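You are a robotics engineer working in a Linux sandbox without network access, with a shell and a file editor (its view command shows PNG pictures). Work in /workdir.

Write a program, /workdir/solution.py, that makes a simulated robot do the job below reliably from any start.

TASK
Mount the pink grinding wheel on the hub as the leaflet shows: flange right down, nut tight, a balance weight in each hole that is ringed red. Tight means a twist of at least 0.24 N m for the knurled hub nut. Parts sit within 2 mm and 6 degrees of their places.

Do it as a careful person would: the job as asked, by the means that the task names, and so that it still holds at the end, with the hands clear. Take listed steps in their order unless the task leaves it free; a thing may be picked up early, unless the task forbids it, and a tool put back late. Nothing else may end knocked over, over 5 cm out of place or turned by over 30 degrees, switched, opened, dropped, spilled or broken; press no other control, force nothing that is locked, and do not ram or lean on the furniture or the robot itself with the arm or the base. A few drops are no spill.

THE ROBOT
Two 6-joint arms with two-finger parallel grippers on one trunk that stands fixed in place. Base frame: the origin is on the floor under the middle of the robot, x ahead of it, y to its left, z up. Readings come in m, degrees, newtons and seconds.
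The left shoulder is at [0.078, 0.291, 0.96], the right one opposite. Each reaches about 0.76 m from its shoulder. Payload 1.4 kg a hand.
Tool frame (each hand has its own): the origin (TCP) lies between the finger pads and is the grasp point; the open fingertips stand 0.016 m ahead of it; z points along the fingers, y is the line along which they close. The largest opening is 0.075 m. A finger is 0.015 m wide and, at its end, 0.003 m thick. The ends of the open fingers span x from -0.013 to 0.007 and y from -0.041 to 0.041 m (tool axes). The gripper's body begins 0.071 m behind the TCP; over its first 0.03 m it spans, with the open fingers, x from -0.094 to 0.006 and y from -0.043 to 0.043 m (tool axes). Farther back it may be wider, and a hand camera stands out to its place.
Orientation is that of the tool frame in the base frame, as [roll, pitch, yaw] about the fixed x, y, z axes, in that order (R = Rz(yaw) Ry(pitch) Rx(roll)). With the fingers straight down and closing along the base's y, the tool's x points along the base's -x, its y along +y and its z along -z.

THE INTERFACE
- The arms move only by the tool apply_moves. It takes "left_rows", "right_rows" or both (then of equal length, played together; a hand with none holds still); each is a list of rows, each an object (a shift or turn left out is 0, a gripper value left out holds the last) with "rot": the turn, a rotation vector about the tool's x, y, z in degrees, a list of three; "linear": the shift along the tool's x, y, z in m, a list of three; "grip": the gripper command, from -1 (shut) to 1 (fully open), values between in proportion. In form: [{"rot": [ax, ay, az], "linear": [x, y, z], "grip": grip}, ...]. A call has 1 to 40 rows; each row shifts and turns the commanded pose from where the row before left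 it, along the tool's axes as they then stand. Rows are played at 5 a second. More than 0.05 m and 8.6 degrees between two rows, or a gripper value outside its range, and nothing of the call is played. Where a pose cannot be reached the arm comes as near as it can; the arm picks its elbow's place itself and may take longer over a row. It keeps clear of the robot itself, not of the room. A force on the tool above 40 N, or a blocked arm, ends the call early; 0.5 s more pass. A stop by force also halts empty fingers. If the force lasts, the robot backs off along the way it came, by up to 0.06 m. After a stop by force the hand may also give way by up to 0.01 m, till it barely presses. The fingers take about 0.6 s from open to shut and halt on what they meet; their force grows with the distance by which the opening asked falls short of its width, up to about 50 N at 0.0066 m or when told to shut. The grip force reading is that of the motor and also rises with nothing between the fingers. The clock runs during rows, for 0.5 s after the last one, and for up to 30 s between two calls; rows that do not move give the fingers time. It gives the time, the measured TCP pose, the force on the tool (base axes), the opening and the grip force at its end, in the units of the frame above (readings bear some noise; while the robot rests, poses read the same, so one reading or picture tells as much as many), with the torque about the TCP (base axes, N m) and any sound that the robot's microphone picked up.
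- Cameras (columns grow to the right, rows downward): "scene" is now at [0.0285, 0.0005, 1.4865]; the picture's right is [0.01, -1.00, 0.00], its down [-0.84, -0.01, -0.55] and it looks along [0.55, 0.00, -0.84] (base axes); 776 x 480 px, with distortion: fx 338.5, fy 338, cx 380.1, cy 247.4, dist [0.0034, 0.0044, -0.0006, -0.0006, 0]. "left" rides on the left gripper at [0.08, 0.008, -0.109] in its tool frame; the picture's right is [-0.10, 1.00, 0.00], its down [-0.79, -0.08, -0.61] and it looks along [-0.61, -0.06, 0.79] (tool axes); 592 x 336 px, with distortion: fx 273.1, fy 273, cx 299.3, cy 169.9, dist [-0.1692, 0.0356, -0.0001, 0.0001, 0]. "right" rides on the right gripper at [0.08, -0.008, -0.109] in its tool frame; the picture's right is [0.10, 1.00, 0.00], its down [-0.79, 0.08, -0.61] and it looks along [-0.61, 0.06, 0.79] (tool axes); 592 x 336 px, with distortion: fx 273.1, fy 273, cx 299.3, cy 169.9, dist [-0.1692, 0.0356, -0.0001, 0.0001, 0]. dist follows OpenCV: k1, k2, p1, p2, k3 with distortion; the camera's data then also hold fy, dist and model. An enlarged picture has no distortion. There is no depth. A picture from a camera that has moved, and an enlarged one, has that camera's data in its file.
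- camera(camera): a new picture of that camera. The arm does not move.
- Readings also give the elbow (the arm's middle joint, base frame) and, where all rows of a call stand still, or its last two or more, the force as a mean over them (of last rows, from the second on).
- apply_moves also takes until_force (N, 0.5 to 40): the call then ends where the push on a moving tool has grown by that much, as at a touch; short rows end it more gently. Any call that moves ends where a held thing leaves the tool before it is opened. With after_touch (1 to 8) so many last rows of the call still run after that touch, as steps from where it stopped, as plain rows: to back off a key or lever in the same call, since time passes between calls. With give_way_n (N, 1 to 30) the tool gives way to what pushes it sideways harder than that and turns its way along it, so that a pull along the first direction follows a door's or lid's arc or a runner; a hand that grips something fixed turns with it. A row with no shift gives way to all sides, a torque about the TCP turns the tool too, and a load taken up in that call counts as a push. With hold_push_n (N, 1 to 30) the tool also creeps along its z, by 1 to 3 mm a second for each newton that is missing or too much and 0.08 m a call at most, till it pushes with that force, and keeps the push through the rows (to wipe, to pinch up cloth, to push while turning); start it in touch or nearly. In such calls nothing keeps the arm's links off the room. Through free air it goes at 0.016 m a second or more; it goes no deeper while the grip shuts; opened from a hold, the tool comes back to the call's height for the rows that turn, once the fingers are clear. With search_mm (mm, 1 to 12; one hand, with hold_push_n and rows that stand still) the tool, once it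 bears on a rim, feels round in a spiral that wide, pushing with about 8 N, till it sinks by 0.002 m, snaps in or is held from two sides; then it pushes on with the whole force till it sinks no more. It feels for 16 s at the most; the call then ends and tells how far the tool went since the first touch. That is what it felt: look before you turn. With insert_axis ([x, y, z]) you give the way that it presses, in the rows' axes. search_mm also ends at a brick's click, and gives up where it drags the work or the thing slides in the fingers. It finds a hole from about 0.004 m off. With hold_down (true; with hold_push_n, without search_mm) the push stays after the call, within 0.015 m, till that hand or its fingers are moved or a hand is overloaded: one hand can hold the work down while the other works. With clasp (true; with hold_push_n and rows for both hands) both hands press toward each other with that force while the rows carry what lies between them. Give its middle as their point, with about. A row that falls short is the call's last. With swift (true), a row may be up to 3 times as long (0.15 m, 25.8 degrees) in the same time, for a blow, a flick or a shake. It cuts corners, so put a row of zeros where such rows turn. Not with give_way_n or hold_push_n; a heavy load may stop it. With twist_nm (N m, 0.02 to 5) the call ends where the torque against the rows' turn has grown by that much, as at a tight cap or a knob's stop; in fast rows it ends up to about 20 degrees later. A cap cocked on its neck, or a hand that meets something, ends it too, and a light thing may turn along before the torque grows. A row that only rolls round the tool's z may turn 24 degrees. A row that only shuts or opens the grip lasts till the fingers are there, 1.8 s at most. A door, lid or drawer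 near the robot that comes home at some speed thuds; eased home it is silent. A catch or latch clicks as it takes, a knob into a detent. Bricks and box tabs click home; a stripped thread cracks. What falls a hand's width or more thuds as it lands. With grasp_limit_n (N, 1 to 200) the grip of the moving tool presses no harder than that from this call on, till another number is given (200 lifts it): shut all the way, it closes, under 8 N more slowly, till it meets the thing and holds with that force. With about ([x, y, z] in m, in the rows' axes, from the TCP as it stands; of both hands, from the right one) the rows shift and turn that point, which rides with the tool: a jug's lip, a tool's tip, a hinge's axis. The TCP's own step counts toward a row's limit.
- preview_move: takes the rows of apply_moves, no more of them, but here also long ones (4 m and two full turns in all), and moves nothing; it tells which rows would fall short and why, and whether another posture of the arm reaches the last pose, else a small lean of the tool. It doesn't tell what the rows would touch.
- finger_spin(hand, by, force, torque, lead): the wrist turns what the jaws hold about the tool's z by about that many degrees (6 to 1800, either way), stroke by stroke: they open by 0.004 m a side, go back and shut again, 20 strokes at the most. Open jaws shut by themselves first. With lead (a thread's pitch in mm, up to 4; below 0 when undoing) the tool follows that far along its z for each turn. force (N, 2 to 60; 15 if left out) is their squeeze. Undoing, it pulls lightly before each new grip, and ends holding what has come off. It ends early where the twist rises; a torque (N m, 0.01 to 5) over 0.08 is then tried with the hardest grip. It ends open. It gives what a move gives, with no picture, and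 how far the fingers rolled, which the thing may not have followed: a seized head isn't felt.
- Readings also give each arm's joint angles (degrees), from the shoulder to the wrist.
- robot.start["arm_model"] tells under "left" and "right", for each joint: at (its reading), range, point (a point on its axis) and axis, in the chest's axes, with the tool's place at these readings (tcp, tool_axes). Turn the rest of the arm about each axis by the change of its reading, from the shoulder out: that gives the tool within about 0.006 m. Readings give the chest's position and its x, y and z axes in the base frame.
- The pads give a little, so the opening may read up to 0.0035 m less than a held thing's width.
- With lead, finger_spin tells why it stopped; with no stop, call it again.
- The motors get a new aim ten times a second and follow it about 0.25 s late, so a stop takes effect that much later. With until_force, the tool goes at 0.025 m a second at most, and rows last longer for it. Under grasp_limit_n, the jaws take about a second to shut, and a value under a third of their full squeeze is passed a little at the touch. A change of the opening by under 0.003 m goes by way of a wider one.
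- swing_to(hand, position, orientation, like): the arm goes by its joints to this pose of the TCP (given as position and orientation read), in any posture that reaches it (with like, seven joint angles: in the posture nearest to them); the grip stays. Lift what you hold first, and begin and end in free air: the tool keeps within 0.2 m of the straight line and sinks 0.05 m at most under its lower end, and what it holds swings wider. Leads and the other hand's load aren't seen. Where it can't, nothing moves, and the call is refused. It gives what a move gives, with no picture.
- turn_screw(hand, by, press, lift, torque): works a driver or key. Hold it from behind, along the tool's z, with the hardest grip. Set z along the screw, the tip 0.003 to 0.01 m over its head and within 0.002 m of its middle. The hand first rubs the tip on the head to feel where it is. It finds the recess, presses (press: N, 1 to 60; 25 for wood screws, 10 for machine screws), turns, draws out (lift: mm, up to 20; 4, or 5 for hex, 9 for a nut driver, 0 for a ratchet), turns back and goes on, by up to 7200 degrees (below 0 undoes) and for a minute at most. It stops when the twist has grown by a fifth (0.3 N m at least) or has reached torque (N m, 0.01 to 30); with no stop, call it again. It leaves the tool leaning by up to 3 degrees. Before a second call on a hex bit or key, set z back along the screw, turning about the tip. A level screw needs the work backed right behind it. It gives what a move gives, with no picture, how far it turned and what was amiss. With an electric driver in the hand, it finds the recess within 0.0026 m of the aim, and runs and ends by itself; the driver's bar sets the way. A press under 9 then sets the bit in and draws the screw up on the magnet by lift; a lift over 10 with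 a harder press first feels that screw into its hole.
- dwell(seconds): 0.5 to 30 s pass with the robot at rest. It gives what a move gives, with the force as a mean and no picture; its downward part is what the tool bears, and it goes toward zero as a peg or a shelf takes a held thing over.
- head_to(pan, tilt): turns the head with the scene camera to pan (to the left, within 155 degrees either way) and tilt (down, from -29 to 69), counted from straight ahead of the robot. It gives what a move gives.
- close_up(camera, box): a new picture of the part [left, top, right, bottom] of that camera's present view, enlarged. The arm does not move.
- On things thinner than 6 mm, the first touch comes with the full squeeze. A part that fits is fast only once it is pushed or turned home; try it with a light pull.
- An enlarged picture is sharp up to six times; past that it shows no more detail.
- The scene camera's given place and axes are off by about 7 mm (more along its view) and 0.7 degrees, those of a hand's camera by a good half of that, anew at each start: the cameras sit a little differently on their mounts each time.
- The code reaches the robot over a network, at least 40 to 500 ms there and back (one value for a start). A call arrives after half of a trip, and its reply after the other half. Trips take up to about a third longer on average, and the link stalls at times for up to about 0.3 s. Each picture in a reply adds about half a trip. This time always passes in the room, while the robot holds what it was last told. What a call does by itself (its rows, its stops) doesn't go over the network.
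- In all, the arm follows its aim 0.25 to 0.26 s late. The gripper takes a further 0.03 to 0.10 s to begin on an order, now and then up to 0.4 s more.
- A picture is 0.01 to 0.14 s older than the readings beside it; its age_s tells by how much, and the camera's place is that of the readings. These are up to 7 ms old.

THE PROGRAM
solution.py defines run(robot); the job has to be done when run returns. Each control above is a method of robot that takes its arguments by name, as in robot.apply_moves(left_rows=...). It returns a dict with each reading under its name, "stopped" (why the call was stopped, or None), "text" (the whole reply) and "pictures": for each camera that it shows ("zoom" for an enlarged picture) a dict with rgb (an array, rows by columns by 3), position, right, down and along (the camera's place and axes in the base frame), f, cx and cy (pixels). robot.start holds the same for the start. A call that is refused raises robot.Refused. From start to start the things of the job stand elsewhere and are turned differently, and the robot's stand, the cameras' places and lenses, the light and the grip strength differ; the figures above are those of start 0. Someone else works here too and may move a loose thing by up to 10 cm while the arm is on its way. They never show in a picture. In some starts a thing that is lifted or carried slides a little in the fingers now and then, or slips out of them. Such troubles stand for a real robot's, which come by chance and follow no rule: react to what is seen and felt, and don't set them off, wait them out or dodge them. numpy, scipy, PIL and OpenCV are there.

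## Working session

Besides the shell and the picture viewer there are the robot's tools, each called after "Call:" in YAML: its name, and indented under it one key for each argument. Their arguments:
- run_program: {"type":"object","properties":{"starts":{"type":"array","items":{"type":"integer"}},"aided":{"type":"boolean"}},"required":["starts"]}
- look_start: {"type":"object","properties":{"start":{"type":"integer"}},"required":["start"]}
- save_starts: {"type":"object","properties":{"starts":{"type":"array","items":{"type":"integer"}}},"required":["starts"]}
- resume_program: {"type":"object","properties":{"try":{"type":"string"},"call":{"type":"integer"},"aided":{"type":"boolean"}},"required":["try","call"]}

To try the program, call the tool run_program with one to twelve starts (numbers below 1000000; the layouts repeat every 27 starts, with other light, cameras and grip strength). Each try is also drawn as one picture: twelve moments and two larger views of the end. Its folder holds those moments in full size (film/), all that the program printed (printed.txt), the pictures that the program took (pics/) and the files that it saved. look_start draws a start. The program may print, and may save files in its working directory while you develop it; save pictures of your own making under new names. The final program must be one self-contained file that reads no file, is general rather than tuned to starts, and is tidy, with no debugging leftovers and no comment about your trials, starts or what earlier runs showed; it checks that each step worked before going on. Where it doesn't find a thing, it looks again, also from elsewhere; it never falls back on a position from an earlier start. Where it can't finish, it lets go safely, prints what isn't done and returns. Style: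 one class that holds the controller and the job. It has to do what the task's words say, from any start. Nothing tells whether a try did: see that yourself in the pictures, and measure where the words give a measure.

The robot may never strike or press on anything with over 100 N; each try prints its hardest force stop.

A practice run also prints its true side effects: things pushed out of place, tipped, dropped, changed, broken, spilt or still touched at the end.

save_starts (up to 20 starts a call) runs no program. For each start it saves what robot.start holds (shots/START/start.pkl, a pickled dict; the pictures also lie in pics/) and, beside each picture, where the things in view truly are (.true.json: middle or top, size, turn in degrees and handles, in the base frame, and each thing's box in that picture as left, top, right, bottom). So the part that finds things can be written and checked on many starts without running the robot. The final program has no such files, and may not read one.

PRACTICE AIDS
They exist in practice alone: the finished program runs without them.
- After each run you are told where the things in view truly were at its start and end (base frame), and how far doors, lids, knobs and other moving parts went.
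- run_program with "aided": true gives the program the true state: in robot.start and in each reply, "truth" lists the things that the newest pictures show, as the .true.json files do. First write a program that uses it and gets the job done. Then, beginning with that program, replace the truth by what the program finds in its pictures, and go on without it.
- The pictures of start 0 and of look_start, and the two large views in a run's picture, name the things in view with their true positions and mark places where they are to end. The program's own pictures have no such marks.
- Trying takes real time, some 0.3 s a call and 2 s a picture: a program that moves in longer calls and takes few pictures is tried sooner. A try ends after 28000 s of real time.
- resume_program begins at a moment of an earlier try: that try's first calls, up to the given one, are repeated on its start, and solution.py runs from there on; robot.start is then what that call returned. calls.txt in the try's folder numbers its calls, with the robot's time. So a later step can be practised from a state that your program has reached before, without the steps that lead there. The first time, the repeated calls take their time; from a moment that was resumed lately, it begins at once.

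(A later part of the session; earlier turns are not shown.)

```bash
cd /workdir; cat src/a_geom.py src/b_vision.py
```

```text
"""Mounts the grinding wheel, flange, nut and balance weights on the hub.

Parts are located by fitting their outlines to enlarged pictures. The scene camera
gives the common frame; each look with a hand camera tells how far that arm truly is
from its readings. Lengths are in metres, except in the shape tables (millimetres).
"""
from contextlib import suppress
from types import SimpleNamespace

import cv2
import numpy as np
from numpy.linalg import inv, norm
from scipy.optimize import least_squares
from scipy.spatial import ConvexHull
from scipy.spatial.transform import Rotation


# ---------------------------------------------------------------- frames

def shift(x=0.0, y=0.0, z=0.0):
    pose = np.eye(4)
    pose[:3, 3] = x, y, z
    return pose


def turn(axis, degrees):
    """Turn about 'x', 'y' or 'z'; an array of angles gives an array of poses."""
    angle = np.radians(degrees)
    i, j = {'x': (1, 2), 'y': (2, 0), 'z': (0, 1)}[axis]
    pose = np.tile(np.eye(4), np.shape(angle) + (1, 1))
    pose[..., i, i] = pose[..., j, j] = np.cos(angle)
    pose[..., j, i], pose[..., i, j] = np.sin(angle), -np.sin(angle)
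    return pose


def carry(pose, points):
    """Points given in a frame, as seen from that frame's parent."""
    if pose.ndim > 2:
        return points @ np.swapaxes(pose[..., :3, :3], -1, -2) + pose[..., None, :3, 3]
    return np.asarray(points) @ pose[:3, :3].T + pose[:3, 3]


def gap(start, end):
    """Shift and rotation vector (parent axes) that take one pose to another."""
    rotation = Rotation.from_matrix(end[:3, :3] @ start[:3, :3].T)
    return np.r_[end[:3, 3] - start[:3, 3], rotation.as_rotvec()]


def moved(pose, step):
    """The pose after a shift and a turn about its own origin, as given by gap."""
    result = shift(*(pose[:3, 3] + step[:3]))
    result[:3, :3] = Rotation.from_rotvec(step[3:]).as_matrix() @ pose[:3, :3]
    return result


def tilt(pose):
    return np.degrees(np.arccos(np.clip(pose[2, 2], -1, 1)))


def heading(pose):
    return np.degrees(np.arctan2(pose[1, 0] - pose[0, 1], pose[0, 0] + pose[1, 1]))


def upright(pose):
    return shift(*pose[:3, 3]) @ turn('z', heading(pose))


def belief(millimetres, degrees, axes=np.eye(4)):
    """Information matrix of a pose known to these spreads along the given axes."""
    spread = np.r_[np.ones(3) * millimetres / 1000, np.radians(np.ones(3) * degrees)]
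    basis = np.kron(np.eye(2), axes[:3, :3])
    return basis @ np.diag(spread ** -2.0) @ basis.T


# ---------------------------------------------------------------- shapes
# solids: (bore radius, [(radius, z), ...]) bodies of revolution
# rings:  (radius, z, x, y) circular edges
# sides:  (radius, z from, z to) cylinder walls, seen as two straight edges
# lines:  straight edges through the listed corners
# mark:   (x, z, degrees between the places where it may be) the red mark that shows the flat

def shape(solids=(), rings=(), sides=(), lines=(), mark=None):
    return dict(solids=list(solids), rings=[(*ring, 0, 0)[:4] for ring in rings],
                sides=list(sides), lines=list(lines), mark=mark)


def stacked(lower, upper, height):
    return shape(
        lower['solids'] + [(bore, [(r, z + height) for r, z in profile])
                           for bore, profile in upper['solids']],
        lower['rings'] + [(r, z + height, x, y) for r, z, x, y in upper['rings']],
        lower['sides'] + [(r, a + height, b + height) for r, a, b in upper['sides']])


FLANGE_HOLES = [(30.5 * np.cos(a), 30.5 * np.sin(a)) for a in np.radians(range(0, 360, 45))]
SHAPES = dict(
    hub=shape(
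        [(0, [(52, 0), (52, 10.5), (50.5, 12), (18, 12.01), (18, 53.99), (38, 54), (38, 62),
              (15.7, 62.01), (15.7, 75.2), (13.7, 77), (9.5, 77.01), (9.5, 99), (8, 99.01),
              (8, 116.3), (7, 117.3)])],
        [(52, 0), (52, 10.5), (18, 12.1), (38, 53.9), (38, 62), (15.7, 62.1), (15.7, 75.2),
         (7, 117.3), (4, 12.4, 40, 0)],
        [(52, 0, 10), (18, 12, 54), (38, 54, 62), (15.7, 62, 75), (8, 100, 116)],
        mark=(42, 12.4, 2)),
    wheel=shape(
        [(17, [(62.5, -8), (62.5, 8)])],
        [(r, side * z) for r, z in ((62.5, 8.01), (40.1, 8.05), (17.1, 8.05)) for side in (-1, 1)],
        [(62.5, -8, 8)]),
    flange=shape(
        [(10.3, [(38, 0.6), (38, 9.4), (37.4, 10), (16.5, 10.01), (16.5, 21.4), (15.9, 22)])],
        [(38, 0.6), (38, 9.45), (16.5, 10.4), (15.9, 22.05)]
        + [(3.4, 10.1, x, y) for x, y in FLANGE_HOLES],
        [(38, 0.6, 9.4), (16.5, 10.4, 21.4)],
        mark=(13, 22, 45)),
    nut=shape(
        [(8.4, [(11.6, 0), (11.6, 4.99), (14.9, 5), (15.7, 5.7), (15.7, 15.1), (14.9, 16)])],
        [(8.56, -0.05), (11.7, 0.5), (15.8, 5.7), (15.8, 15.1), (15, 16.05), (8.56, 16.05)],
        [(15.9, 5.7, 15.1)]),
    weight=shape(
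        [(0, [(2.45, 0), (2.45, 6.99), (5.5, 7), (6, 7.65), (6, 21.9), (5, 22.9)])],
        [(2.5, 0.55), (6, 7.65), (6, 21.9), (5, 22.93)],
        [(2.5, 0.5, 7), (6, 7.6, 22)]),
)
FINGER_SLANT = [(-9.4, 14), (-17.8, 5), (-24.5, -5), (-34, -20), (-44.3, -35)]    # x, z
FINGER_BACK = [(3.2, 14), (5.1, 4), (6.6, -6), (13.7, -25), (24.2, -50)]    # thickness, z
FINGER_END = 16.5


def finger_shape(opening):
    lines, half = [], opening * 500
    for side in (-1, 1):
        lines += [[(x, side * half, z) for x, z in FINGER_SLANT],
                  [(4, side * (half + t), z) for t, z in FINGER_BACK],
                  [(4, side * (half + t), FINGER_END) for t in (0.3, 1.1, 2)]]
    return shape(lines=lines)


# ---------------------------------------------------------------- pictures
# A view is a picture's dict with 'pose' (right, down, along, position) added.

RED, BLUE, YELLOW, WOOD = (1, -2, 1), (-1, 0, 1), (-1, 3, -2), (-1, 3.5, -2)    # see tint


def as_view(picture, frame=np.eye(4)):
    pose = np.eye(4)
    pose[:3] = np.transpose([picture[key] for key in ('right', 'down', 'along', 'position')])
    return dict(picture, pose=inv(frame) @ pose)


def project(view, points):
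    local = (points - view['pose'][:3, 3]) @ view['pose'][:3, :3]
    flat = local[..., :2] / np.maximum(local[..., 2:], 0.01)
    k1, k2 = view.get('dist', (0, 0))[:2]
    r2 = (flat ** 2).sum(-1, keepdims=True)
    return flat * (1 + k1 * r2 + k2 * r2 ** 2) * view['f'] + (view['cx'], view['cy'])


def on_level(view, pixels, height):
    """Where the rays through pixels of an undistorted view meet a level plane."""
    flat = (np.asarray(pixels, float) - (view['cx'], view['cy'])) / view['f']
    rays = np.concatenate([flat, np.ones_like(flat[..., :1])], -1) @ view['pose'][:3, :3].T
    return view['pose'][:3, 3] + rays * (height - view['pose'][2, 3]) / rays[..., 2:]


def sample(image, pixels):
    grid = pixels.reshape(len(pixels), -1, 2).astype(np.float32)
    values = cv2.remap(image, grid[..., 0], grid[..., 1], cv2.INTER_LINEAR,
                       borderMode=cv2.BORDER_REPLICATE)
    return values.reshape(pixels.shape[:-1] + image.shape[2:])


def visible(view, points, bodies):
    """Which points neither the fingers nor any (shape, pose) of bodies hide."""
    rays = view['pose'][:3, 3] - points
    rays /= norm(rays, axis=1, keepdims=True)
    probes = points[:, None] + rays[:, None] * np.geomspace(0.0005, 0.13, 44)[:, None]
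    hidden = np.zeros(len(points), bool)
    for body, pose in bodies:
        local = carry(inv(pose), probes) * 1000
        radius = np.hypot(local[..., 0], local[..., 1])
        for bore, profile in body['solids']:
            outer, heights = np.transpose(profile)
            inside = radius < np.interp(local[..., 2], heights, outer, 0, 0) - 0.03
            hidden |= (inside & (radius >= bore)).any(1)
    if 'fingers' in view:
        hidden |= sample(view['fingers'], project(view, points)) > 0
    return ~hidden


def outline(view, body, pose, others=()):
    """Points on a shape's visible edges, their pixels and the edges' normals there."""
    eye = carry(inv(pose), view['pose'][:3, 3]) * 1000
    density = view['f'] / norm(eye) / 5
    points, tangents, lines = [], [], list(body['lines'])
    for r, z, x, y in body['rings']:
        a = np.linspace(0, 2 * np.pi, int(np.clip(2 * np.pi * r * density, 10, 140)), False)
        points.append(np.c_[x + r * np.cos(a), y + r * np.sin(a), z + 0 * a])
        tangents.append(np.c_[-np.sin(a), np.cos(a), 0 * a])
    for r, low, high in body['sides']:
        for side in (-1, 1):
            a = np.arctan2(eye[1], eye[0]) + side * np.arccos(r / max(r, norm(eye[:2])))
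            lines.append([(r * np.cos(a), r * np.sin(a), z) for z in (low, high)])
    for corners in map(np.array, lines):
        for a, b in zip(corners, corners[1:]):
            count = int(np.clip(norm(b - a) * density, 2, 30))
            points.append(np.linspace(a, b, count + 2)[1:-1])
            tangents.append(np.tile((b - a) / norm(b - a), (count, 1)))
    points = carry(pose, np.vstack(points) / 1000)
    shown = visible(view, points, [(body, pose), *others])
    points, tangents = points[shown], np.vstack(tangents)[shown] @ pose[:3, :3].T
    pixels = project(view, points)
    normals = (project(view, points + 1e-5 * tangents) - pixels)[:, ::-1] * (1, -1)
    return points, pixels, normals / (norm(normals, axis=1, keepdims=True) + 1e-12)


def toned(rgb):
    return cv2.GaussianBlur(16 * np.sqrt(rgb.astype(np.float32) + 8), (0, 0), 0.7)


def edge_offsets(view, pixels, normals, reach):
    """Distance along each normal to the likeliest edge, and that edge's weight."""
    if 'toned' not in view:
        view['toned'] = toned(view['rgb'])
    steps = np.arange(-reach - 1, reach + 1.1, 0.5)
    across = pixels[:, None] + normals[:, None] * steps[:, None]
    along = (normals[:, ::-1] * (1, -1))[:, None]
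    colour = sum(sample(view['toned'], across + along * d) for d in (-2, 0, 2)) / 3
    slope = norm(colour[:, 2:] - colour[:, :-2], axis=2)
    before, here, after, steps = slope[:, :-2], slope[:, 1:-1], slope[:, 2:], steps[2:-2]
    peaks = (here > before) & (here >= after) & (here > 2.5)
    best = (peaks * np.sqrt(here) * np.exp(-(steps / reach) ** 2)).argmax(1)
    at = np.arange(len(pixels)), best
    fine = 0.25 * (before - after)[at] / np.minimum((before + after - 2 * here)[at], -1e-6)
    return np.where(peaks[at], steps[best] + fine, 0), peaks[at] * np.minimum(here[at] / 10, 1)


def edge_equations(view, body, pose, others, reach):
    points, pixels, normals = outline(view, body, pose, others)
    height, width = view['rgb'].shape[:2]
    inside = ((pixels > 2) & (pixels < (width - 3, height - 3))).all(1)
    points, pixels, normals = points[inside], pixels[inside], normals[inside]
    if not len(points):
        return np.zeros((0, 6)), np.zeros(0), np.zeros(0)
    pull = np.stack([((project(view, points + step) - pixels) * normals).sum(1) * 1e6
                     for step in np.eye(3) * 1e-6], 1)
    return (np.c_[pull, np.cross(points - pose[:3, 3], pull)],
            *edge_offsets(view, pixels, normals, reach))


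def refine(views, body, pose, expected, prior, others=(), reaches=(9, 7, 5, 4, 3, 2.5, 2.5)):
    """Fits a shape to the edges near it: pose, share of matched edge, information."""
    for reach in reaches:
        parts = [edge_equations(view, body, pose, others, reach) for view in views]
        rows, offsets, weights = map(np.concatenate, zip(*parts))
        step = np.zeros(6)
        for spread in reach * np.array([0.5, 0.5, 0.25, 0.25, 0.25]):
            trust = weights / (1 + ((offsets - rows @ step) / spread) ** 2) ** 2 / spread
            information = rows.T @ (rows * trust[:, None])
            step = np.linalg.solve(information + prior,
                                   rows.T @ (trust * offsets) + prior @ gap(pose, expected))
        pose = moved(pose, step)
    matched = np.sqrt(weights) @ (np.abs(offsets - rows @ step) < 0.9)
    return pose, matched / (len(weights) + 10), information


def edge_maps(view):
    """At half size, how clearly an edge faces each of twelve directions."""
    if 'edges' not in view:
        image = toned(cv2.resize(view['rgb'], None, fx=0.5, fy=0.5, interpolation=cv2.INTER_AREA))
        dx, dy = cv2.Sobel(image, -1, 1, 0) / 8, cv2.Sobel(image, -1, 0, 1) / 8
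        power = (dx ** 2 + dy ** 2).sum(2) + 1e-6
        shares = [((dx * np.cos(a) + dy * np.sin(a)) ** 2).sum(2) / power
                  for a in np.arange(12, dtype=np.float32) * np.float32(np.pi / 12)]
        view['edges'] = [cv2.GaussianBlur(share ** 4 * power / (power + 12), (0, 0), 1)
                         for share in shares]
    return view['edges']


def slide(view, body, pose, span, others=()):
    """Best matches of a shape shifted across and along the view by up to span."""
    eye, axes = view['pose'][:3, 3], view['pose'][:3, :3]
    depth = (pose[:3, 3] - eye) @ axes[:, 2]
    half = int(np.clip(span * view['f'] / depth / 2, 2, 110))
    maps = [np.pad(edges, half, constant_values=0.15) for edges in edge_maps(view)]
    size, found = np.array(view['edges'][0].shape[::-1]), []
    count = min(int(span / depth / 0.03), 4)
    for scale in 1 + 0.03 * np.arange(-count, count + 1):
        trial = shift(*(pose[:3, 3] - eye) * (scale - 1)) @ pose
        points, pixels, normals = outline(view, body, trial, others)
        cells = np.round(pixels / 2 - 0.25).astype(int)
        inside = ((cells >= 0) & (cells < size)).all(1)
        if inside.sum() < 8:
            continue
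        bins = np.round(np.arctan2(normals[:, 1], normals[:, 0]) / np.pi * 12).astype(int) % 12
        score = sum(maps[k][v:v + 2 * half + 1, u:u + 2 * half + 1]
                    for (u, v), k in zip(cells[inside], bins[inside])) / inside.sum()
        v, u = np.unravel_index(score.argmax(), score.shape)
        metres = 2 * (points[inside].mean(0) - eye) @ axes[:, 2] / view['f']
        found.append((score.max(), shift(*axes[:, :2] @ (u - half, v - half) * metres) @ trial))
    return found


def locate(views, body, guesses, span, prior, others=()):
    """Searches around each guess, then refines the best matches; as refine."""
    found = [(score, pose, guess) for guess in guesses
             for score, pose in slide(views[0], body, guess, span, others)]
    found = sorted(found, key=lambda match: -match[0])[:3] or [(0, guesses[0], guesses[0])]
    return max((refine(views, body, pose, guess, prior, others) for _, pose, guess in found),
               key=lambda fit: fit[1])


def tint(view, mix, blur=1.0):
    """A mix of the logarithms of red, green and blue, counted from the picture's median."""
    smooth = cv2.GaussianBlur(view['rgb'].astype(np.float32), (0, 0), blur)
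    values = np.log(smooth + 10) @ np.float32(mix)
    return values - np.median(values)


def patch(view, pixels):
    """Mask of the convex patch around pixels."""
    mask = np.zeros(view['rgb'].shape[:2], np.uint8)
    cv2.fillConvexPoly(mask, cv2.convexHull(np.int32(pixels)), 1)
    return cv2.dilate(mask, np.ones((7, 7), np.uint8)) > 0


def spots(values, size, count):
    """Pixels of the strongest blobs of about that radius."""
    score = cv2.GaussianBlur(values, (0, 0), size / 2) - cv2.GaussianBlur(values, (0, 0), size * 1.5)
    for _ in range(count):
        _, strength, _, pixel = cv2.minMaxLoc(score)
        if strength > 0.04:
            yield pixel
        cv2.circle(score, pixel, int(2 * size), 0, -1)


def regions(mask, least):
    """Outlines of a mask's regions that are wider than least (holes filled), largest first."""
    def outlines(image):
        return cv2.findContours(image, cv2.RETR_EXTERNAL, cv2.CHAIN_APPROX_NONE)[0]

    filled = cv2.fillPoly(np.uint8(mask), outlines(np.uint8(mask)), 1)
    wide = cv2.morphologyEx(filled, cv2.MORPH_OPEN, np.ones((least, least)))
    return [line[:, 0] for line in sorted(outlines(wide), key=cv2.contourArea, reverse=True)]


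def redness(view, pose, points):
    """Mean redness over each group of points, given in millimetres in a part's frame."""
    return sample(tint(view, RED), project(view, carry(pose, np.array(points) / 1000))).mean(-1)


def face_mark(view, body, pose, degrees=None):
    """The pose turned about its axis so that the shape's red mark lies on the one seen."""
    x, z, pitch = body['mark']
    spins = turn('z', np.arange(0, 360, degrees or pitch))
    marks = carry(spins, [(x + d, 0, z) for d in (-1, 0, 1)])
    return pose @ spins[redness(view, pose, marks).argmax()]
```

```bash
cd /workdir; cat src/c_arm.py src/d_class.py
```

```text
# ---------------------------------------------------------------- arm geometry
# Joints, in degrees: swing, shoulder, elbow, wrist pitch, wrist yaw, roll.

LOWEST = np.array([-140, -88, 30, -88, -88, -118])
HIGHEST = np.array([140, 118, 175, 88, 88, 118])
SHOULDER, UPPER_ARM, FOREARM, CRANK, WRIST = 0.02, 0.264, 0.245, 0.06, 0.074
HAND = shift(0.044, 0, 0.1663)
FOREARM_POINTS = np.linspace((0, 0, 0), (0, 0, -0.12), 4)    # within 4.5 cm of these
RAISE = np.array([0, -5, 1, 0, 0, 0])    # lifts the hand by about 4 cm
PEDESTAL = (-4.85, 0, 5, 0.86)    # the robot's own base plate, as a post: x, y, radius, top
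BACKLASH = np.array([0.17, 0, 0, 0, 0.1, 0.07])    # the motors' play to either side
SOFTNESS = np.array([0.72, 0.72, 0.72, 5.7, 5.7, 5.7])    # degrees for a newton metre
ROUGHNESS = np.array([0.05, 0.13, 0.16, 0.04, 0.04, 0.5])    # scatter of the smallest steps


def forearm_end(arm, joints):
    return (shift(*arm.base) @ turn('z', joints[..., 0]) @ shift(SHOULDER)
            @ turn('y', joints[..., 1]) @ shift(z=UPPER_ARM)
            @ turn('y', joints[..., 2]) @ shift(-CRANK, 0, FOREARM))


def forward(arm, joints):
    return (forearm_end(arm, joints) @ turn('y', joints[..., 3]) @ shift(z=WRIST)
            @ turn('x', joints[..., 4]) @ turn('z', joints[..., 5]) @ HAND)


def inverse(arm, pose):
    """Joint angles for tool poses; not a number where a pose is too far away."""
    x, y, z = np.moveaxis((pose @ inv(HAND))[..., :3, 3] - arm.base, -1, 0)
    swing = np.arctan2(y, x)
    local = turn('z', -np.degrees(swing)) @ pose
    pitch = (np.arctan2(local[..., 0, 2], local[..., 2, 2]) + 0.5) % (2 * np.pi) - 0.5
    out, up = np.hypot(x, y) - SHOULDER - WRIST * np.sin(pitch), z - WRIST * np.cos(pitch)
    link = np.hypot(FOREARM, CRANK)
    with np.errstate(invalid='ignore'):
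        bend = np.arccos((out ** 2 + up ** 2 - UPPER_ARM ** 2 - link ** 2) / (2 * UPPER_ARM * link))
    shoulder = np.arctan2(out, up) - np.arctan2(np.sin(bend), UPPER_ARM / link + np.cos(bend))
    elbow = bend + np.arctan2(CRANK, FOREARM)
    return np.degrees(np.stack([swing, shoulder, elbow, pitch - shoulder - elbow,
                                -np.arcsin(np.clip(local[..., 1, 2], -1, 1)),
                                np.arctan2(local[..., 1, 0], local[..., 1, 1])], -1))


def margin(joints):
    """Degrees to the nearest joint limit."""
    return np.nan_to_num(np.minimum(joints - LOWEST, HIGHEST - joints).min(-1), nan=-90)


def pedestal_gap(arm, joints):
    """How far the forearm's end is from where the robot's guard for its own base stops it."""
    beyond = forearm_end(arm, joints)[..., [0, 2], 3] - (0.15, 0.845)
    return norm(np.maximum(beyond, 0), axis=-1) - 0.06


def jacobian(arm, joints, point=np.eye(4)):
    """How a frame riding on the tool shifts and turns for a degree of each joint."""
    poses = forward(arm, joints + np.vstack([np.zeros(6), np.eye(6) * 0.01])) @ point
    return np.transpose([gap(poses[0], pose) * 100 for pose in poses[1:]])


def leaning(azimuth, lean):
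    """Tool pointing down, its fingertips swung by lean towards azimuth."""
    return turn('z', azimuth) @ turn('y', 180 - lean)


def finger_sections(opening):
    """Corners of cuts across both fingers, from tip to root, in the tool frame."""
    return np.array([[[(x, side * (opening * 500 + t), z) for x in (slant, 5) for t in (0, thick)]
                      for z, slant, thick in ((16.5, -8, 3), (4, -18, 5), (-6, -25, 6.6),
                                              (-25, -37, 14), (-50, -54, 25), (-71, -70, 25))]
                     for side in (-1, 1)]) / 1000


def hand_pieces(opening):
    """Convex pieces of the fingers, then the gripper's body, the wrist and the camera."""
    boxes = [((-94, -44, 6), (-45, 0, 45), (-71, -105)),
             ((-80, -44, -8), (-38, 38), (-135, -170, -205))]
    camera = [(x, y, z) for x, z in ((103, -124), (90, -104), (45, -115), (45, -135), (85, -138))
              for y in (-21, 21)]
    return ([np.vstack(cuts) for finger in finger_sections(opening)
             for cuts in zip(finger, finger[1:])]
            + [np.stack(np.meshgrid(*box), -1).reshape(-1, 3) / 1000 for box in boxes]
            + [np.array(camera) / 1000])


def hand_points(opening):
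    """Points on the hand and on the line of sight from its camera to the fingertips."""
    sight = np.linspace((0.008, 0, 0), (0.06, 0, -0.08), 9)
    return np.unique(np.vstack([*hand_pieces(opening), sight]), axis=0)


def hand_distance(points, opening):
    """Roughly how far points, given in the tool frame, lie outside the hand."""
    faces = [np.unique(ConvexHull(piece).equations.round(5), axis=0) for piece in hand_pieces(opening)]
    return np.min([(points @ face[:, :3].T + face[:, 3]).max(-1) for face in faces], 0)


def part_points(body):
    """Points on the outside of a shape."""
    return np.array([(r * np.cos(a), r * np.sin(a), z) for _, profile in body['solids']
                     for r, z in profile for a in np.radians(range(0, 360, 30))]) / 1000


def posts_of(body, pose):
    """Upright posts (x, y, radius, top) that cover a shape."""
    if abs(pose[2, 2]) > 0.95:
        return [(*pose[:2, 3], r / 1000, pose[2, 3] + pose[2, 2] * z / 1000)
                for r, z in dict(body['solids'][0][1]).items()]
    return [(x, y, 0.004, z) for x, y, z in carry(pose, part_points(body)) if z >= pose[2, 3]]


def clearance(points, posts, slack=0):
    """Least distance from each set of points to the posts; below zero inside one."""
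    least = np.full(points.shape[:-2], 0.05)
    low, high = points.reshape(-1, 3).min(0) - 0.1, points.reshape(-1, 3).max(0) + 0.1
    xs, ys, zs = np.moveaxis(points, -1, 0).astype(np.float32, order='C')
    for x, y, radius, top in np.float32(posts):
        if low[0] - radius < x < high[0] + radius and low[2] < top:
            aside = np.sqrt((xs - x) ** 2 + (ys - y) ** 2) - radius
            least = np.minimum(least, (np.maximum(aside, zs - top) - np.float32(slack)).min(-1))
    return least


# ---------------------------------------------------------------- the job

PARTS = ('wheel', 'flange', 'nut', 'first weight', 'second weight')
# Colour, radius and height of the blob that betrays a part, and how far off its axis that lies.
CUES = dict(hub=(BLUE, 0.05, 0.02, 0.05), wheel=(BLUE, 0.035, 0.074, 0.05),
            flange=(RED, 0.006, 0.01, 0.04), nut=(BLUE, 0.015, 0.012, 0.015),
            weight=(YELLOW, 0.007, 0.015, 0.012))
# Colour that tells a part from things of like outline, where on it that shows, and how strongly.
PROOFS = dict(wheel=(RED, [(0.05, 0, 0), (0, 0.05, 0), (-0.05, 0, 0), (0, -0.05, 0)], 0.2),
              weight=(YELLOW, [(0, 0, 0.015)], 0.7))
CRADLE = shape([(0, [(70, -74), (70, -30)])])    # from the middle of the wheel standing in it
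LEDGES = [(0.068, 0.078), (0.038, 0.088)]    # radius and top of the mounted wheel and flange
BENCH_HEIGHT = 0.75    # where the search for the hub begins
MATCHED = 0.45    # least share of a shape's edges that counts as seeing it


# By part: the height of its origin above the bench when mounted, and its weight.
SEATS = dict(wheel=0.07, flange=0.078, nut=0.1, weight=0.081)
WEIGHTS = dict(wheel=4.2, flange=4.1, nut=0.6, weight=0.2)
# The width that is gripped, and the openings that go round it and that let go of it.
# 'ring' is a wheel that has fallen over: it is gripped between its bore and its rim.
WIDTHS = dict(wheel=0.016, ring=0.049, flange=0.033, nut=0.031, weight=0.012)
OPENINGS = dict(wheel=0.044, ring=0.068, flange=0.05, nut=0.048, weight=0.034)
RELEASES = dict(wheel=0.044, ring=0.055, flange=0.046, nut=0.044, weight=0.02)
# The rims that a part passes on its way down: how far above its seat it meets each,
# how far towards the flat it keeps there, and how well it has to be lined up (millimetres).
RIMS = dict(wheel=[(55.3, 0, 2), (15.5, 0, 0.6)], flange=[(39.3, 1.2, 0.8), (21, 0.3, 0.6)],
            nut=[(17.3, 0, 0.5)], weight=[(7, 0, 0.45)])
PAST = 2.3    # below a rim, where its chamfer ends
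# Heights above the seat: where the hand aims, where it may let go, and where a part counts as on.
DEPTHS = dict(wheel=(6, 10, 4), flange=(-4, 2, 2.3), nut=(5, 10.5, 12), weight=(-3, 4, 2.5))
TWIST = 0.38    # newton metres, safely above the 0.24 that count as tight
MOST_TURNS = 12
MOST_TRIES = 8    # for each part


def kind(name):
    return name.split()[-1]


def grasps(manner, lying=False):
    """Tool poses in a part's frame, by turn about the part and by lean; the cost of each lean."""
    turns = turn('z', np.arange(0, 360, 2.5 if manner == 'wheel' else 7.5)[:, None])
    if manner == 'ring':
        leans, sides = np.tile(np.arange(15, 56, 5), 2), np.repeat([-0.0375, 0.0375], 9)
        pads = [shift(0, side, 0.0045) for side in sides]
        return turns @ pads @ leaning(0, leans) @ shift(0.002, 0, -0.01), ((leans - 25) / 15) ** 2
    if manner == 'wheel':
        leans = np.arange(-45, 46, 7.5)
        rim = (turns @ shift(-0.044) @ turn('z', leans) @ turn('y', 90) @ turn('z', 90)
               @ shift(0.002, 0, -0.0165))
        return np.vstack([rim, turn('x', 180) @ rim]), (leans / 40) ** 2
    leans = np.arange(-50, 101, 5.0)
    cos, sin = np.cos(np.radians(leans)), np.abs(np.sin(np.radians(leans)))
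    # The fingertips' corners keep above the part's foot, and off the bench under a lying part.
    heights = dict(flange=12, nut=3.5, weight=10.5 - lying)[manner] + 6.5 * cos + 7 * sin
    backs = lying * np.sign(leans) * (4.5 - 6.5 * sin - 7 * np.abs(cos))
    pads = [shift(back / 1000, 0, height / 1000) for back, height in zip(backs, heights)]
    blind = np.exp((leans - 50) / 2) * (manner != 'flange')    # the camera sinks to the holes' level
    return turns @ pads @ leaning(0, leans) @ shift(0.002, 0, -0.01), ((leans - 15) / 20) ** 2 + blind


class WheelMounter:
    """Controller and job. A step that fails raises RuntimeError and is tried afresh."""

    def __init__(self, robot):
        self.robot = robot
        self.arms = [self.describe(name) for name in ('left', 'right')]
        self.note(robot.start)
        for arm in self.arms:
            arm.command = inverse(arm, arm.reading)
            arm.lens = as_view(robot.start['pictures'][arm.name], arm.reading)
        self.scene = as_view(robot.start['pictures']['scene'])
        self.pan = 0
        self.shapes = {name: SHAPES[kind(name)] for name in ('hub', *PARTS)}
        self.poses = {}
        self.mounted = []
        self.ringed = []
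        self.threaded = self.tight = False    # the nut
        self.jams = dict(wheel=0, flange=0)
        self.bench = BENCH_HEIGHT
        self.cradle = []
        self.clutter = []

    def describe(self, name):
        start = self.robot.start
        points = np.add(start['arm_model'][name]['point'], start['chest position'])
        return SimpleNamespace(
            name=name, base=np.r_[points[0, :2], points[1, 2]],
            zero=np.zeros(6), stand=np.eye(4), sightings=[],    # true pose against readings
            offset=np.eye(4),    # stand, as corrected by the latest look
            bias=np.zeros(6), friction=np.array([0.45, 1.3, 0.9, 1.4, 1.2, 1.05]),    # in degrees
            doubt=np.tile(np.eye(2) * 0.1, (6, 1, 1)),    # covariance of bias and friction
            kick=np.zeros((2, 6)),    # learnt extra for a tap, backwards and forwards
            engaged=False,    # whether the fingers have gone round a part and not yet backed out
            origin=None,    # offset, hold and the part's pose when it was picked up
            manner=None,    # how the part is gripped: as its kind is, or as a ring
            held=None, hold=np.eye(4))    # the part in the hand, and its pose in the tool frame

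    # ------------------------------------------------------------ moving

    def note(self, reply):
        self.state = reply
        for arm in self.arms:
            arm.reading = shift(*reply[arm.name + '_position'])
            angles = reply[arm.name + '_orientation']
            arm.reading[:3, :3] = Rotation.from_euler('xyz', angles, degrees=True).as_matrix()

    @staticmethod
    def joints(arm):
        motors = inverse(arm, arm.reading)
        return motors - BACKLASH * np.tanh((arm.command - motors) / 0.15)

    def opening(self, arm):
        return self.state[arm.name + '_grip_width']

    def tool(self, arm, joints=None):
        """Where the tool truly is, now or at the given joint readings."""
        return arm.offset @ forward(arm, (self.joints(arm) if joints is None else joints) + arm.zero)

    def joints_for(self, arm, pose):
        return inverse(arm, inv(arm.offset) @ pose) - arm.zero

    @staticmethod
    def sag(arm, joints, push=0):
        """How far the command has to lie off the joints to hold them there, pushing down so hard."""
        load = (WEIGHTS[kind(arm.held)] if arm.held else 0) - push
        return arm.bias + load * np.degrees(jacobian(arm, joints, arm.hold)[2]) * SOFTNESS

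    @staticmethod
    def lag(arm, joints):
        """How far friction keeps moving joints behind; the shoulder's grows with the reach."""
        return arm.friction * (1, max(50 + joints[1], 40) / 80, 1, 1, 1, 1)

    def nearest_joints(self, arm, pose):
        """Joint angles for a pose; at the arm's limits, its position counts before its turn."""
        def misfit(joints):
            return np.r_[gap(self.tool(arm, joints) @ arm.hold, goal) * (50, 50, 50, 1, 1, 0.5),
                         100 * min(pedestal_gap(arm, joints) - 0.012, 0)]

        sag, spare = self.sag(arm, self.joints(arm)), arm.friction + 1
        low, high = LOWEST - sag + spare, HIGHEST - sag - spare
        exact, goal = self.joints_for(arm, pose), pose @ arm.hold
        start = np.clip(self.joints(arm) if np.isnan(exact).any() else exact, low, high)
        return least_squares(misfit, start, bounds=(low, high)).x

    def play(self, arm, commands, **options):
        """Sends one row for each of the commanded joint angles; gives why it stopped, if it did."""
        commands = np.vstack([arm.command, commands])
        # A call that ends far from its command counts as blocked, so friction bears part of a load.
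        commands[-1, 1:4] += max(-self.sag(arm, commands[-1])[1:4].sum() - 8, 0) / 3
        commands[1:] = np.clip(commands[1:], LOWEST + 0.5, HIGHEST - 0.5)
        poses = forward(arm, commands)
        steps = [gap(np.eye(4), inv(a) @ b) for a, b in zip(poses, poses[1:])]
        rows = [dict(linear=step[:3].tolist(), rot=np.degrees(step[3:]).tolist()) for step in steps]
        if any(norm(row['linear']) > 0.049 or norm(row['rot']) > 8.5 for row in rows):
            options['swift'] = True
        for first in range(0, len(rows), 40):
            options[arm.name + '_rows'] = rows[first:first + 40]
            self.note(self.robot.apply_moves(**options))
            stopped = self.state['stopped'] or 'out of reach' in self.state['text'] and 'out of reach'
            if stopped:
                break
        arm.command = commands[-1]
        lost = arm.held and self.opening(arm) < 0.004 and self.unload(arm)
        if stopped:
            self.take_command(arm)
        if lost:
            raise RuntimeError(f'the {lost} slipped out of the fingers')
        return stopped

    def take_command(self, arm):
        """After a stop, makes the commanded pose a known one again."""
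        joints = self.joints(arm)
        arm.command = np.clip(joints + self.sag(arm, joints), LOWEST + 0.5, HIGHEST - 0.5)
        pose = forward(arm, arm.command)
        angles = Rotation.from_matrix(pose[:3, :3]).as_euler('xyz', degrees=True)
        with suppress(self.robot.Refused):
            self.note(self.robot.swing_to(hand=arm.name, position=pose[:3, 3].tolist(),
                                          orientation=angles.tolist(),
                                          like=self.state[arm.name + '_joint angles']))

    @staticmethod
    def pace(arm, commands, speed):
        """Rows that run the command through the given joint angles at an even pace."""
        commands = np.vstack([arm.command, commands])
        fine = np.vstack([np.linspace(a, b, 12) for a, b in zip(commands, commands[1:])])
        poses = forward(arm, fine)
        steps = np.array([gap(a, b) for a, b in zip(poses, poses[1:])])
        way = np.maximum(norm(steps[:, :3], axis=1) / 0.035, norm(steps[:, 3:], axis=1) / 0.13)
        way = np.r_[0, np.cumsum(np.maximum(way, np.abs(np.diff(fine, axis=0)).max(1) / 9))]
        marks = np.linspace(0, way[-1], int(way[-1] / speed) + 3)[1:]
        return list(np.transpose([np.interp(marks, way, joint) for joint in fine.T]))

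    def lead(self, arm, path):
        """Commands that keep ahead of a path by what friction holds back, and the last ways."""
        commands, ways = [], np.zeros(6)
        for a, b in zip(path, path[1:]):
            ways = np.where(np.abs(b - a) > 0.1, np.sign(b - a), ways)
            commands += [at + self.sag(arm, at) + self.lag(arm, at) * ways for at in (a, b)]
        return commands, ways

    def follow(self, arm, path, speed=1.0):
        """Takes the joints along a path through free air and leaves them at ease."""
        path = np.vstack([self.joints(arm), path])
        for share in (1, 0.4):
            commands, ways = self.lead(arm, path)
            rows = self.pace(arm, commands, speed * share)
            stopped = self.play(arm, rows + [rows[-1], rows[-1], path[-1] + self.sag(arm, path[-1])])
            if not stopped or np.abs(path[-1] - self.joints(arm)).max() < 3:
                return self.learn(arm, path, ways, rows[-1])
            distances = norm(path - self.joints(arm), axis=1)
            leg = (distances[:-1] + distances[1:] - norm(np.diff(path, axis=0), axis=1)).argmin()
            path = np.vstack([self.joints(arm), path[leg + 1:]])
        raise RuntimeError(f'the {arm.name} arm was {stopped}')

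    def learn(self, arm, path, ways, command):
        """Updates bias and friction from how far the joints stayed behind at the end of a path."""
        joints = self.joints(arm)
        lag = self.lag(arm, joints) * ways
        change = min(0.01 + 0.001 * np.ptp(path, axis=0).sum(), 0.08)
        arm.doubt += np.diag([1 if arm.held else 0.2, 0.1]) * change
        surprises = np.clip(command - joints - self.sag(arm, joints) - lag, -1, 1)
        for j in np.flatnonzero(ways):
            row, surprise = np.array([1, lag[j] / arm.friction[j]]), surprises[j]
            if ((joints[j] - path[:, j]) * ways[j]).max() < 0.3:    # it never broke loose
                surprise = ways[j] * max(surprise * ways[j] - 0.3, 0)
            gain = arm.doubt[j] @ row / (row @ arm.doubt[j] @ row + 0.2)
            arm.bias[j] = np.clip(arm.bias[j] + gain[0] * surprise, -2, 2)
            arm.friction[j] = np.clip(arm.friction[j] + gain[1] * surprise, 0.2, 2.5)
            arm.doubt[j] -= np.outer(gain, row @ arm.doubt[j])

    def tap(self, arm, step):
        """Moves stuck joints by a fraction of a degree with one short pulse of the command."""
        before, ways = self.joints(arm), np.sign(step)
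        side = np.int32(step > 0), np.arange(6)
        rest = before + self.sag(arm, before)
        pulse = ways * (1.4 * self.lag(arm, before) + arm.kick[side]) + 2.2 * step
        parts = [pulse * group for group in np.repeat(np.eye(2), 3, 1)]    # the wrist goes last
        self.play(arm, [rest] + [rest + on * part for part in parts if part.any() for on in (1, 0, 0)],
                  swift=True)
        missed = (step - self.joints(arm) + before) * ways
        stuck = missed > 0.8 * np.abs(step)
        arm.kick[side] = np.clip(arm.kick[side] + np.clip(1.2 * missed + 0.15 * stuck, -0.4, 0.4),
                                 -1, 2.5)

    def settle(self, arm, goal, across, upward=1.5, angle=2.0, look=None):
        """Brings the held part, or else the tool, within these millimetres and degrees of goal."""
        scale = np.diag(1 / np.r_[np.array([across, across, upward]) / 1000, np.radians([angle] * 3)])
        if arm.held:    # what counts is where a dip will take it
            scale[:2, 2] = self.dip_step(arm, 1000 / across)[1][:2]
        for count in range(20):
            if look:
                look()
            joints, weighting = self.joints(arm), scale / max(1, count / 10)
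            error = weighting @ gap(self.tool(arm) @ arm.hold, goal)
            slopes = weighting @ jacobian(arm, joints + arm.zero, arm.hold)
            step = self.easiest_step(slopes, error, joints + self.sag(arm, joints), arm.friction)
            if np.abs(error).max() < 1 or not step.any():
                break
            if np.abs(step).max() > 1.2:
                self.follow(arm, joints + step * (np.abs(step) > 0.4), 0.4)
            else:
                self.tap(arm, step)
        if np.abs(error[:3]).max() > 4:
            raise RuntimeError(f'the {arm.name} hand does not get into place')

    @staticmethod
    def easiest_step(slopes, error, joints, lag):
        """The joint step that cancels an error with the fewest and the finest joints."""
        options = []
        for used in np.ndindex(*[2] * 6):
            part = slopes * used
            step = np.linalg.solve(part.T @ part + np.eye(6) * 0.05, part.T @ error)
            scatter = norm(part, axis=0) * (ROUGHNESS + 0.15 * np.minimum(np.abs(step), 1))
            command = joints + step + np.sign(step) * (lag + 0.5)
            if not ((command > HIGHEST) & (step > 0) | (command < LOWEST) & (step < 0)).any():
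                left = np.abs(error - part @ step)
                options.append((np.hypot(norm(left), norm(scatter)) + 4 * max(left.max() - 1, 0), step))
        return min(options, key=lambda option: option[0])[1]

    def line(self, arm, pose):
        """Joint angles along the straight line from the tool to a pose."""
        start = self.tool(arm)
        step = gap(start, pose)
        shares = np.linspace(0, 1, int(norm(step[:3]) / 0.04) + 2)[1:]
        return [self.nearest_joints(arm, moved(start, step * share)) for share in shares]

    def straight(self, arm, pose):
        self.follow(arm, self.line(arm, pose), 0.4)

    def dip_step(self, arm, depth):
        """The shoulder's turn that lowers the held part by depth, and the shift that it gives."""
        slope = jacobian(arm, self.joints(arm) + arm.zero, arm.hold)[:3, 1]
        return -depth / slope[2], -depth * slope / slope[2]

    def dip(self, arm, depth):
        """Lowers or lifts by the shoulder alone, so that friction keeps the other joints put."""
        joints, command = self.joints(arm), arm.command.copy()
        command[1] = (joints + self.sag(arm, joints) + np.sign(depth) * self.lag(arm, joints))[1]
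        command[1] += self.dip_step(arm, depth)[0]
        self.play(arm, self.pace(arm, command, 0.1) + [command])

    def work_in(self, arm, goal, push=0):
        """Presses the held part towards a pose, wiggling the joints so that nothing sticks."""
        start, end = self.joints(arm), self.nearest_joints(arm, goal @ inv(arm.hold))
        rows = np.arange(1, 31)[:, None]
        wiggle = np.sin(2 * np.pi * (rows / (5, 1, 7.5, 6, 6, 5) + (0, 0.25, 0, 0, 0.25, 0.25)))
        fading = np.clip(np.minimum(rows, 30 - rows) / 4, 0, 1)
        self.play(arm, start + (end - start) * np.minimum(rows / 18, 1) + self.sag(arm, end, push)
                  + 1.3 * self.lag(arm, end) * wiggle * fading)

    def ease(self, arm):
        """Takes all push off the arm where it stands."""
        joints = self.joints(arm)
        self.play(arm, self.pace(arm, joints + self.sag(arm, joints), 0.3))

    def room(self, arm, joints, opening, without, doubt=0):
        """How far the arm and its load stay from all things but one, at each set of joint angles.

        With doubt, points count as that much closer for each metre from the fingers' ends.
        """
        def slack(points):
            return doubt * np.clip(norm(points, axis=-1) - 0.04, 0, 0.08)

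        tools, hand = self.tool(arm, joints), hand_points(opening)
        if arm.held:
            hand = np.vstack([hand, carry(arm.hold, part_points(self.shapes[arm.held]))])
        posts, spikes = [(0, 0, 9, self.bench), PEDESTAL, *self.clutter], []
        for name in self.poses.keys() - {without}:
            posts += posts_of(self.shapes[name], self.poses[name])
            if name not in ('wheel', 'flange'):    # slim enough to get between the hand's points
                spikes += list(carry(self.poses[name], part_points(self.shapes[name])[-24::4]))
        spikes = carry(inv(tools), np.reshape(spikes, (-1, 3)))
        forearm = carry(arm.offset @ forearm_end(arm, joints + arm.zero), FOREARM_POINTS)
        return np.min([clearance(carry(tools, hand), posts, slack(hand)),
                       clearance(forearm, posts, 0.045),
                       (hand_distance(spikes, opening) - slack(spikes)).min(-1, initial=1)], 0)

    def travel(self, arm, goal):
        """Goes to joint angles by the lowest way that keeps hand and load clear of things."""
        start, raises = self.joints(arm), np.array(list(np.ndindex(6, 6)))
        paths = np.array([[start, start + RAISE * a, goal + RAISE * b, goal] for a, b in raises])
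        fine = np.hstack([np.linspace(paths[:, i], paths[:, i + 1], count, axis=1)
                          for i, count in enumerate((5, 30, 5))])
        room = self.room(arm, fine, self.opening(arm), arm.held)
        wanted = np.minimum(room[0, 0] + 0.001 * norm(fine - start, axis=2),
                            room[0, -1] + 0.001 * norm(fine - goal, axis=2))
        best = (1000 * (np.minimum(wanted, 0.04) - room).max(1) + raises.sum(1)).argmin()
        self.follow(arm, paths[best][[False, *(raises[best] > 0), True]], 0.7 if arm.held else 1)

    def park(self, arm):
        aside = np.array([np.sign(arm.base[1]) * 50, -5, 85, 80, 0, 0])
        if np.abs(self.joints(arm) - aside).max() > 8:
            self.travel(arm, aside)
        self.take_command(arm)    # a stop of the other arm resets this one's command too
        arm.offset = arm.stand

    def grip(self, arm, opening, force=200):
        """Sets the opening; at zero the fingers shut with at most that force."""
        rows = [dict(grip=min(opening / 0.0375 - 1, 1)), {}]
        self.note(self.robot.apply_moves(**{arm.name + '_rows': rows}, grasp_limit_n=force))
```

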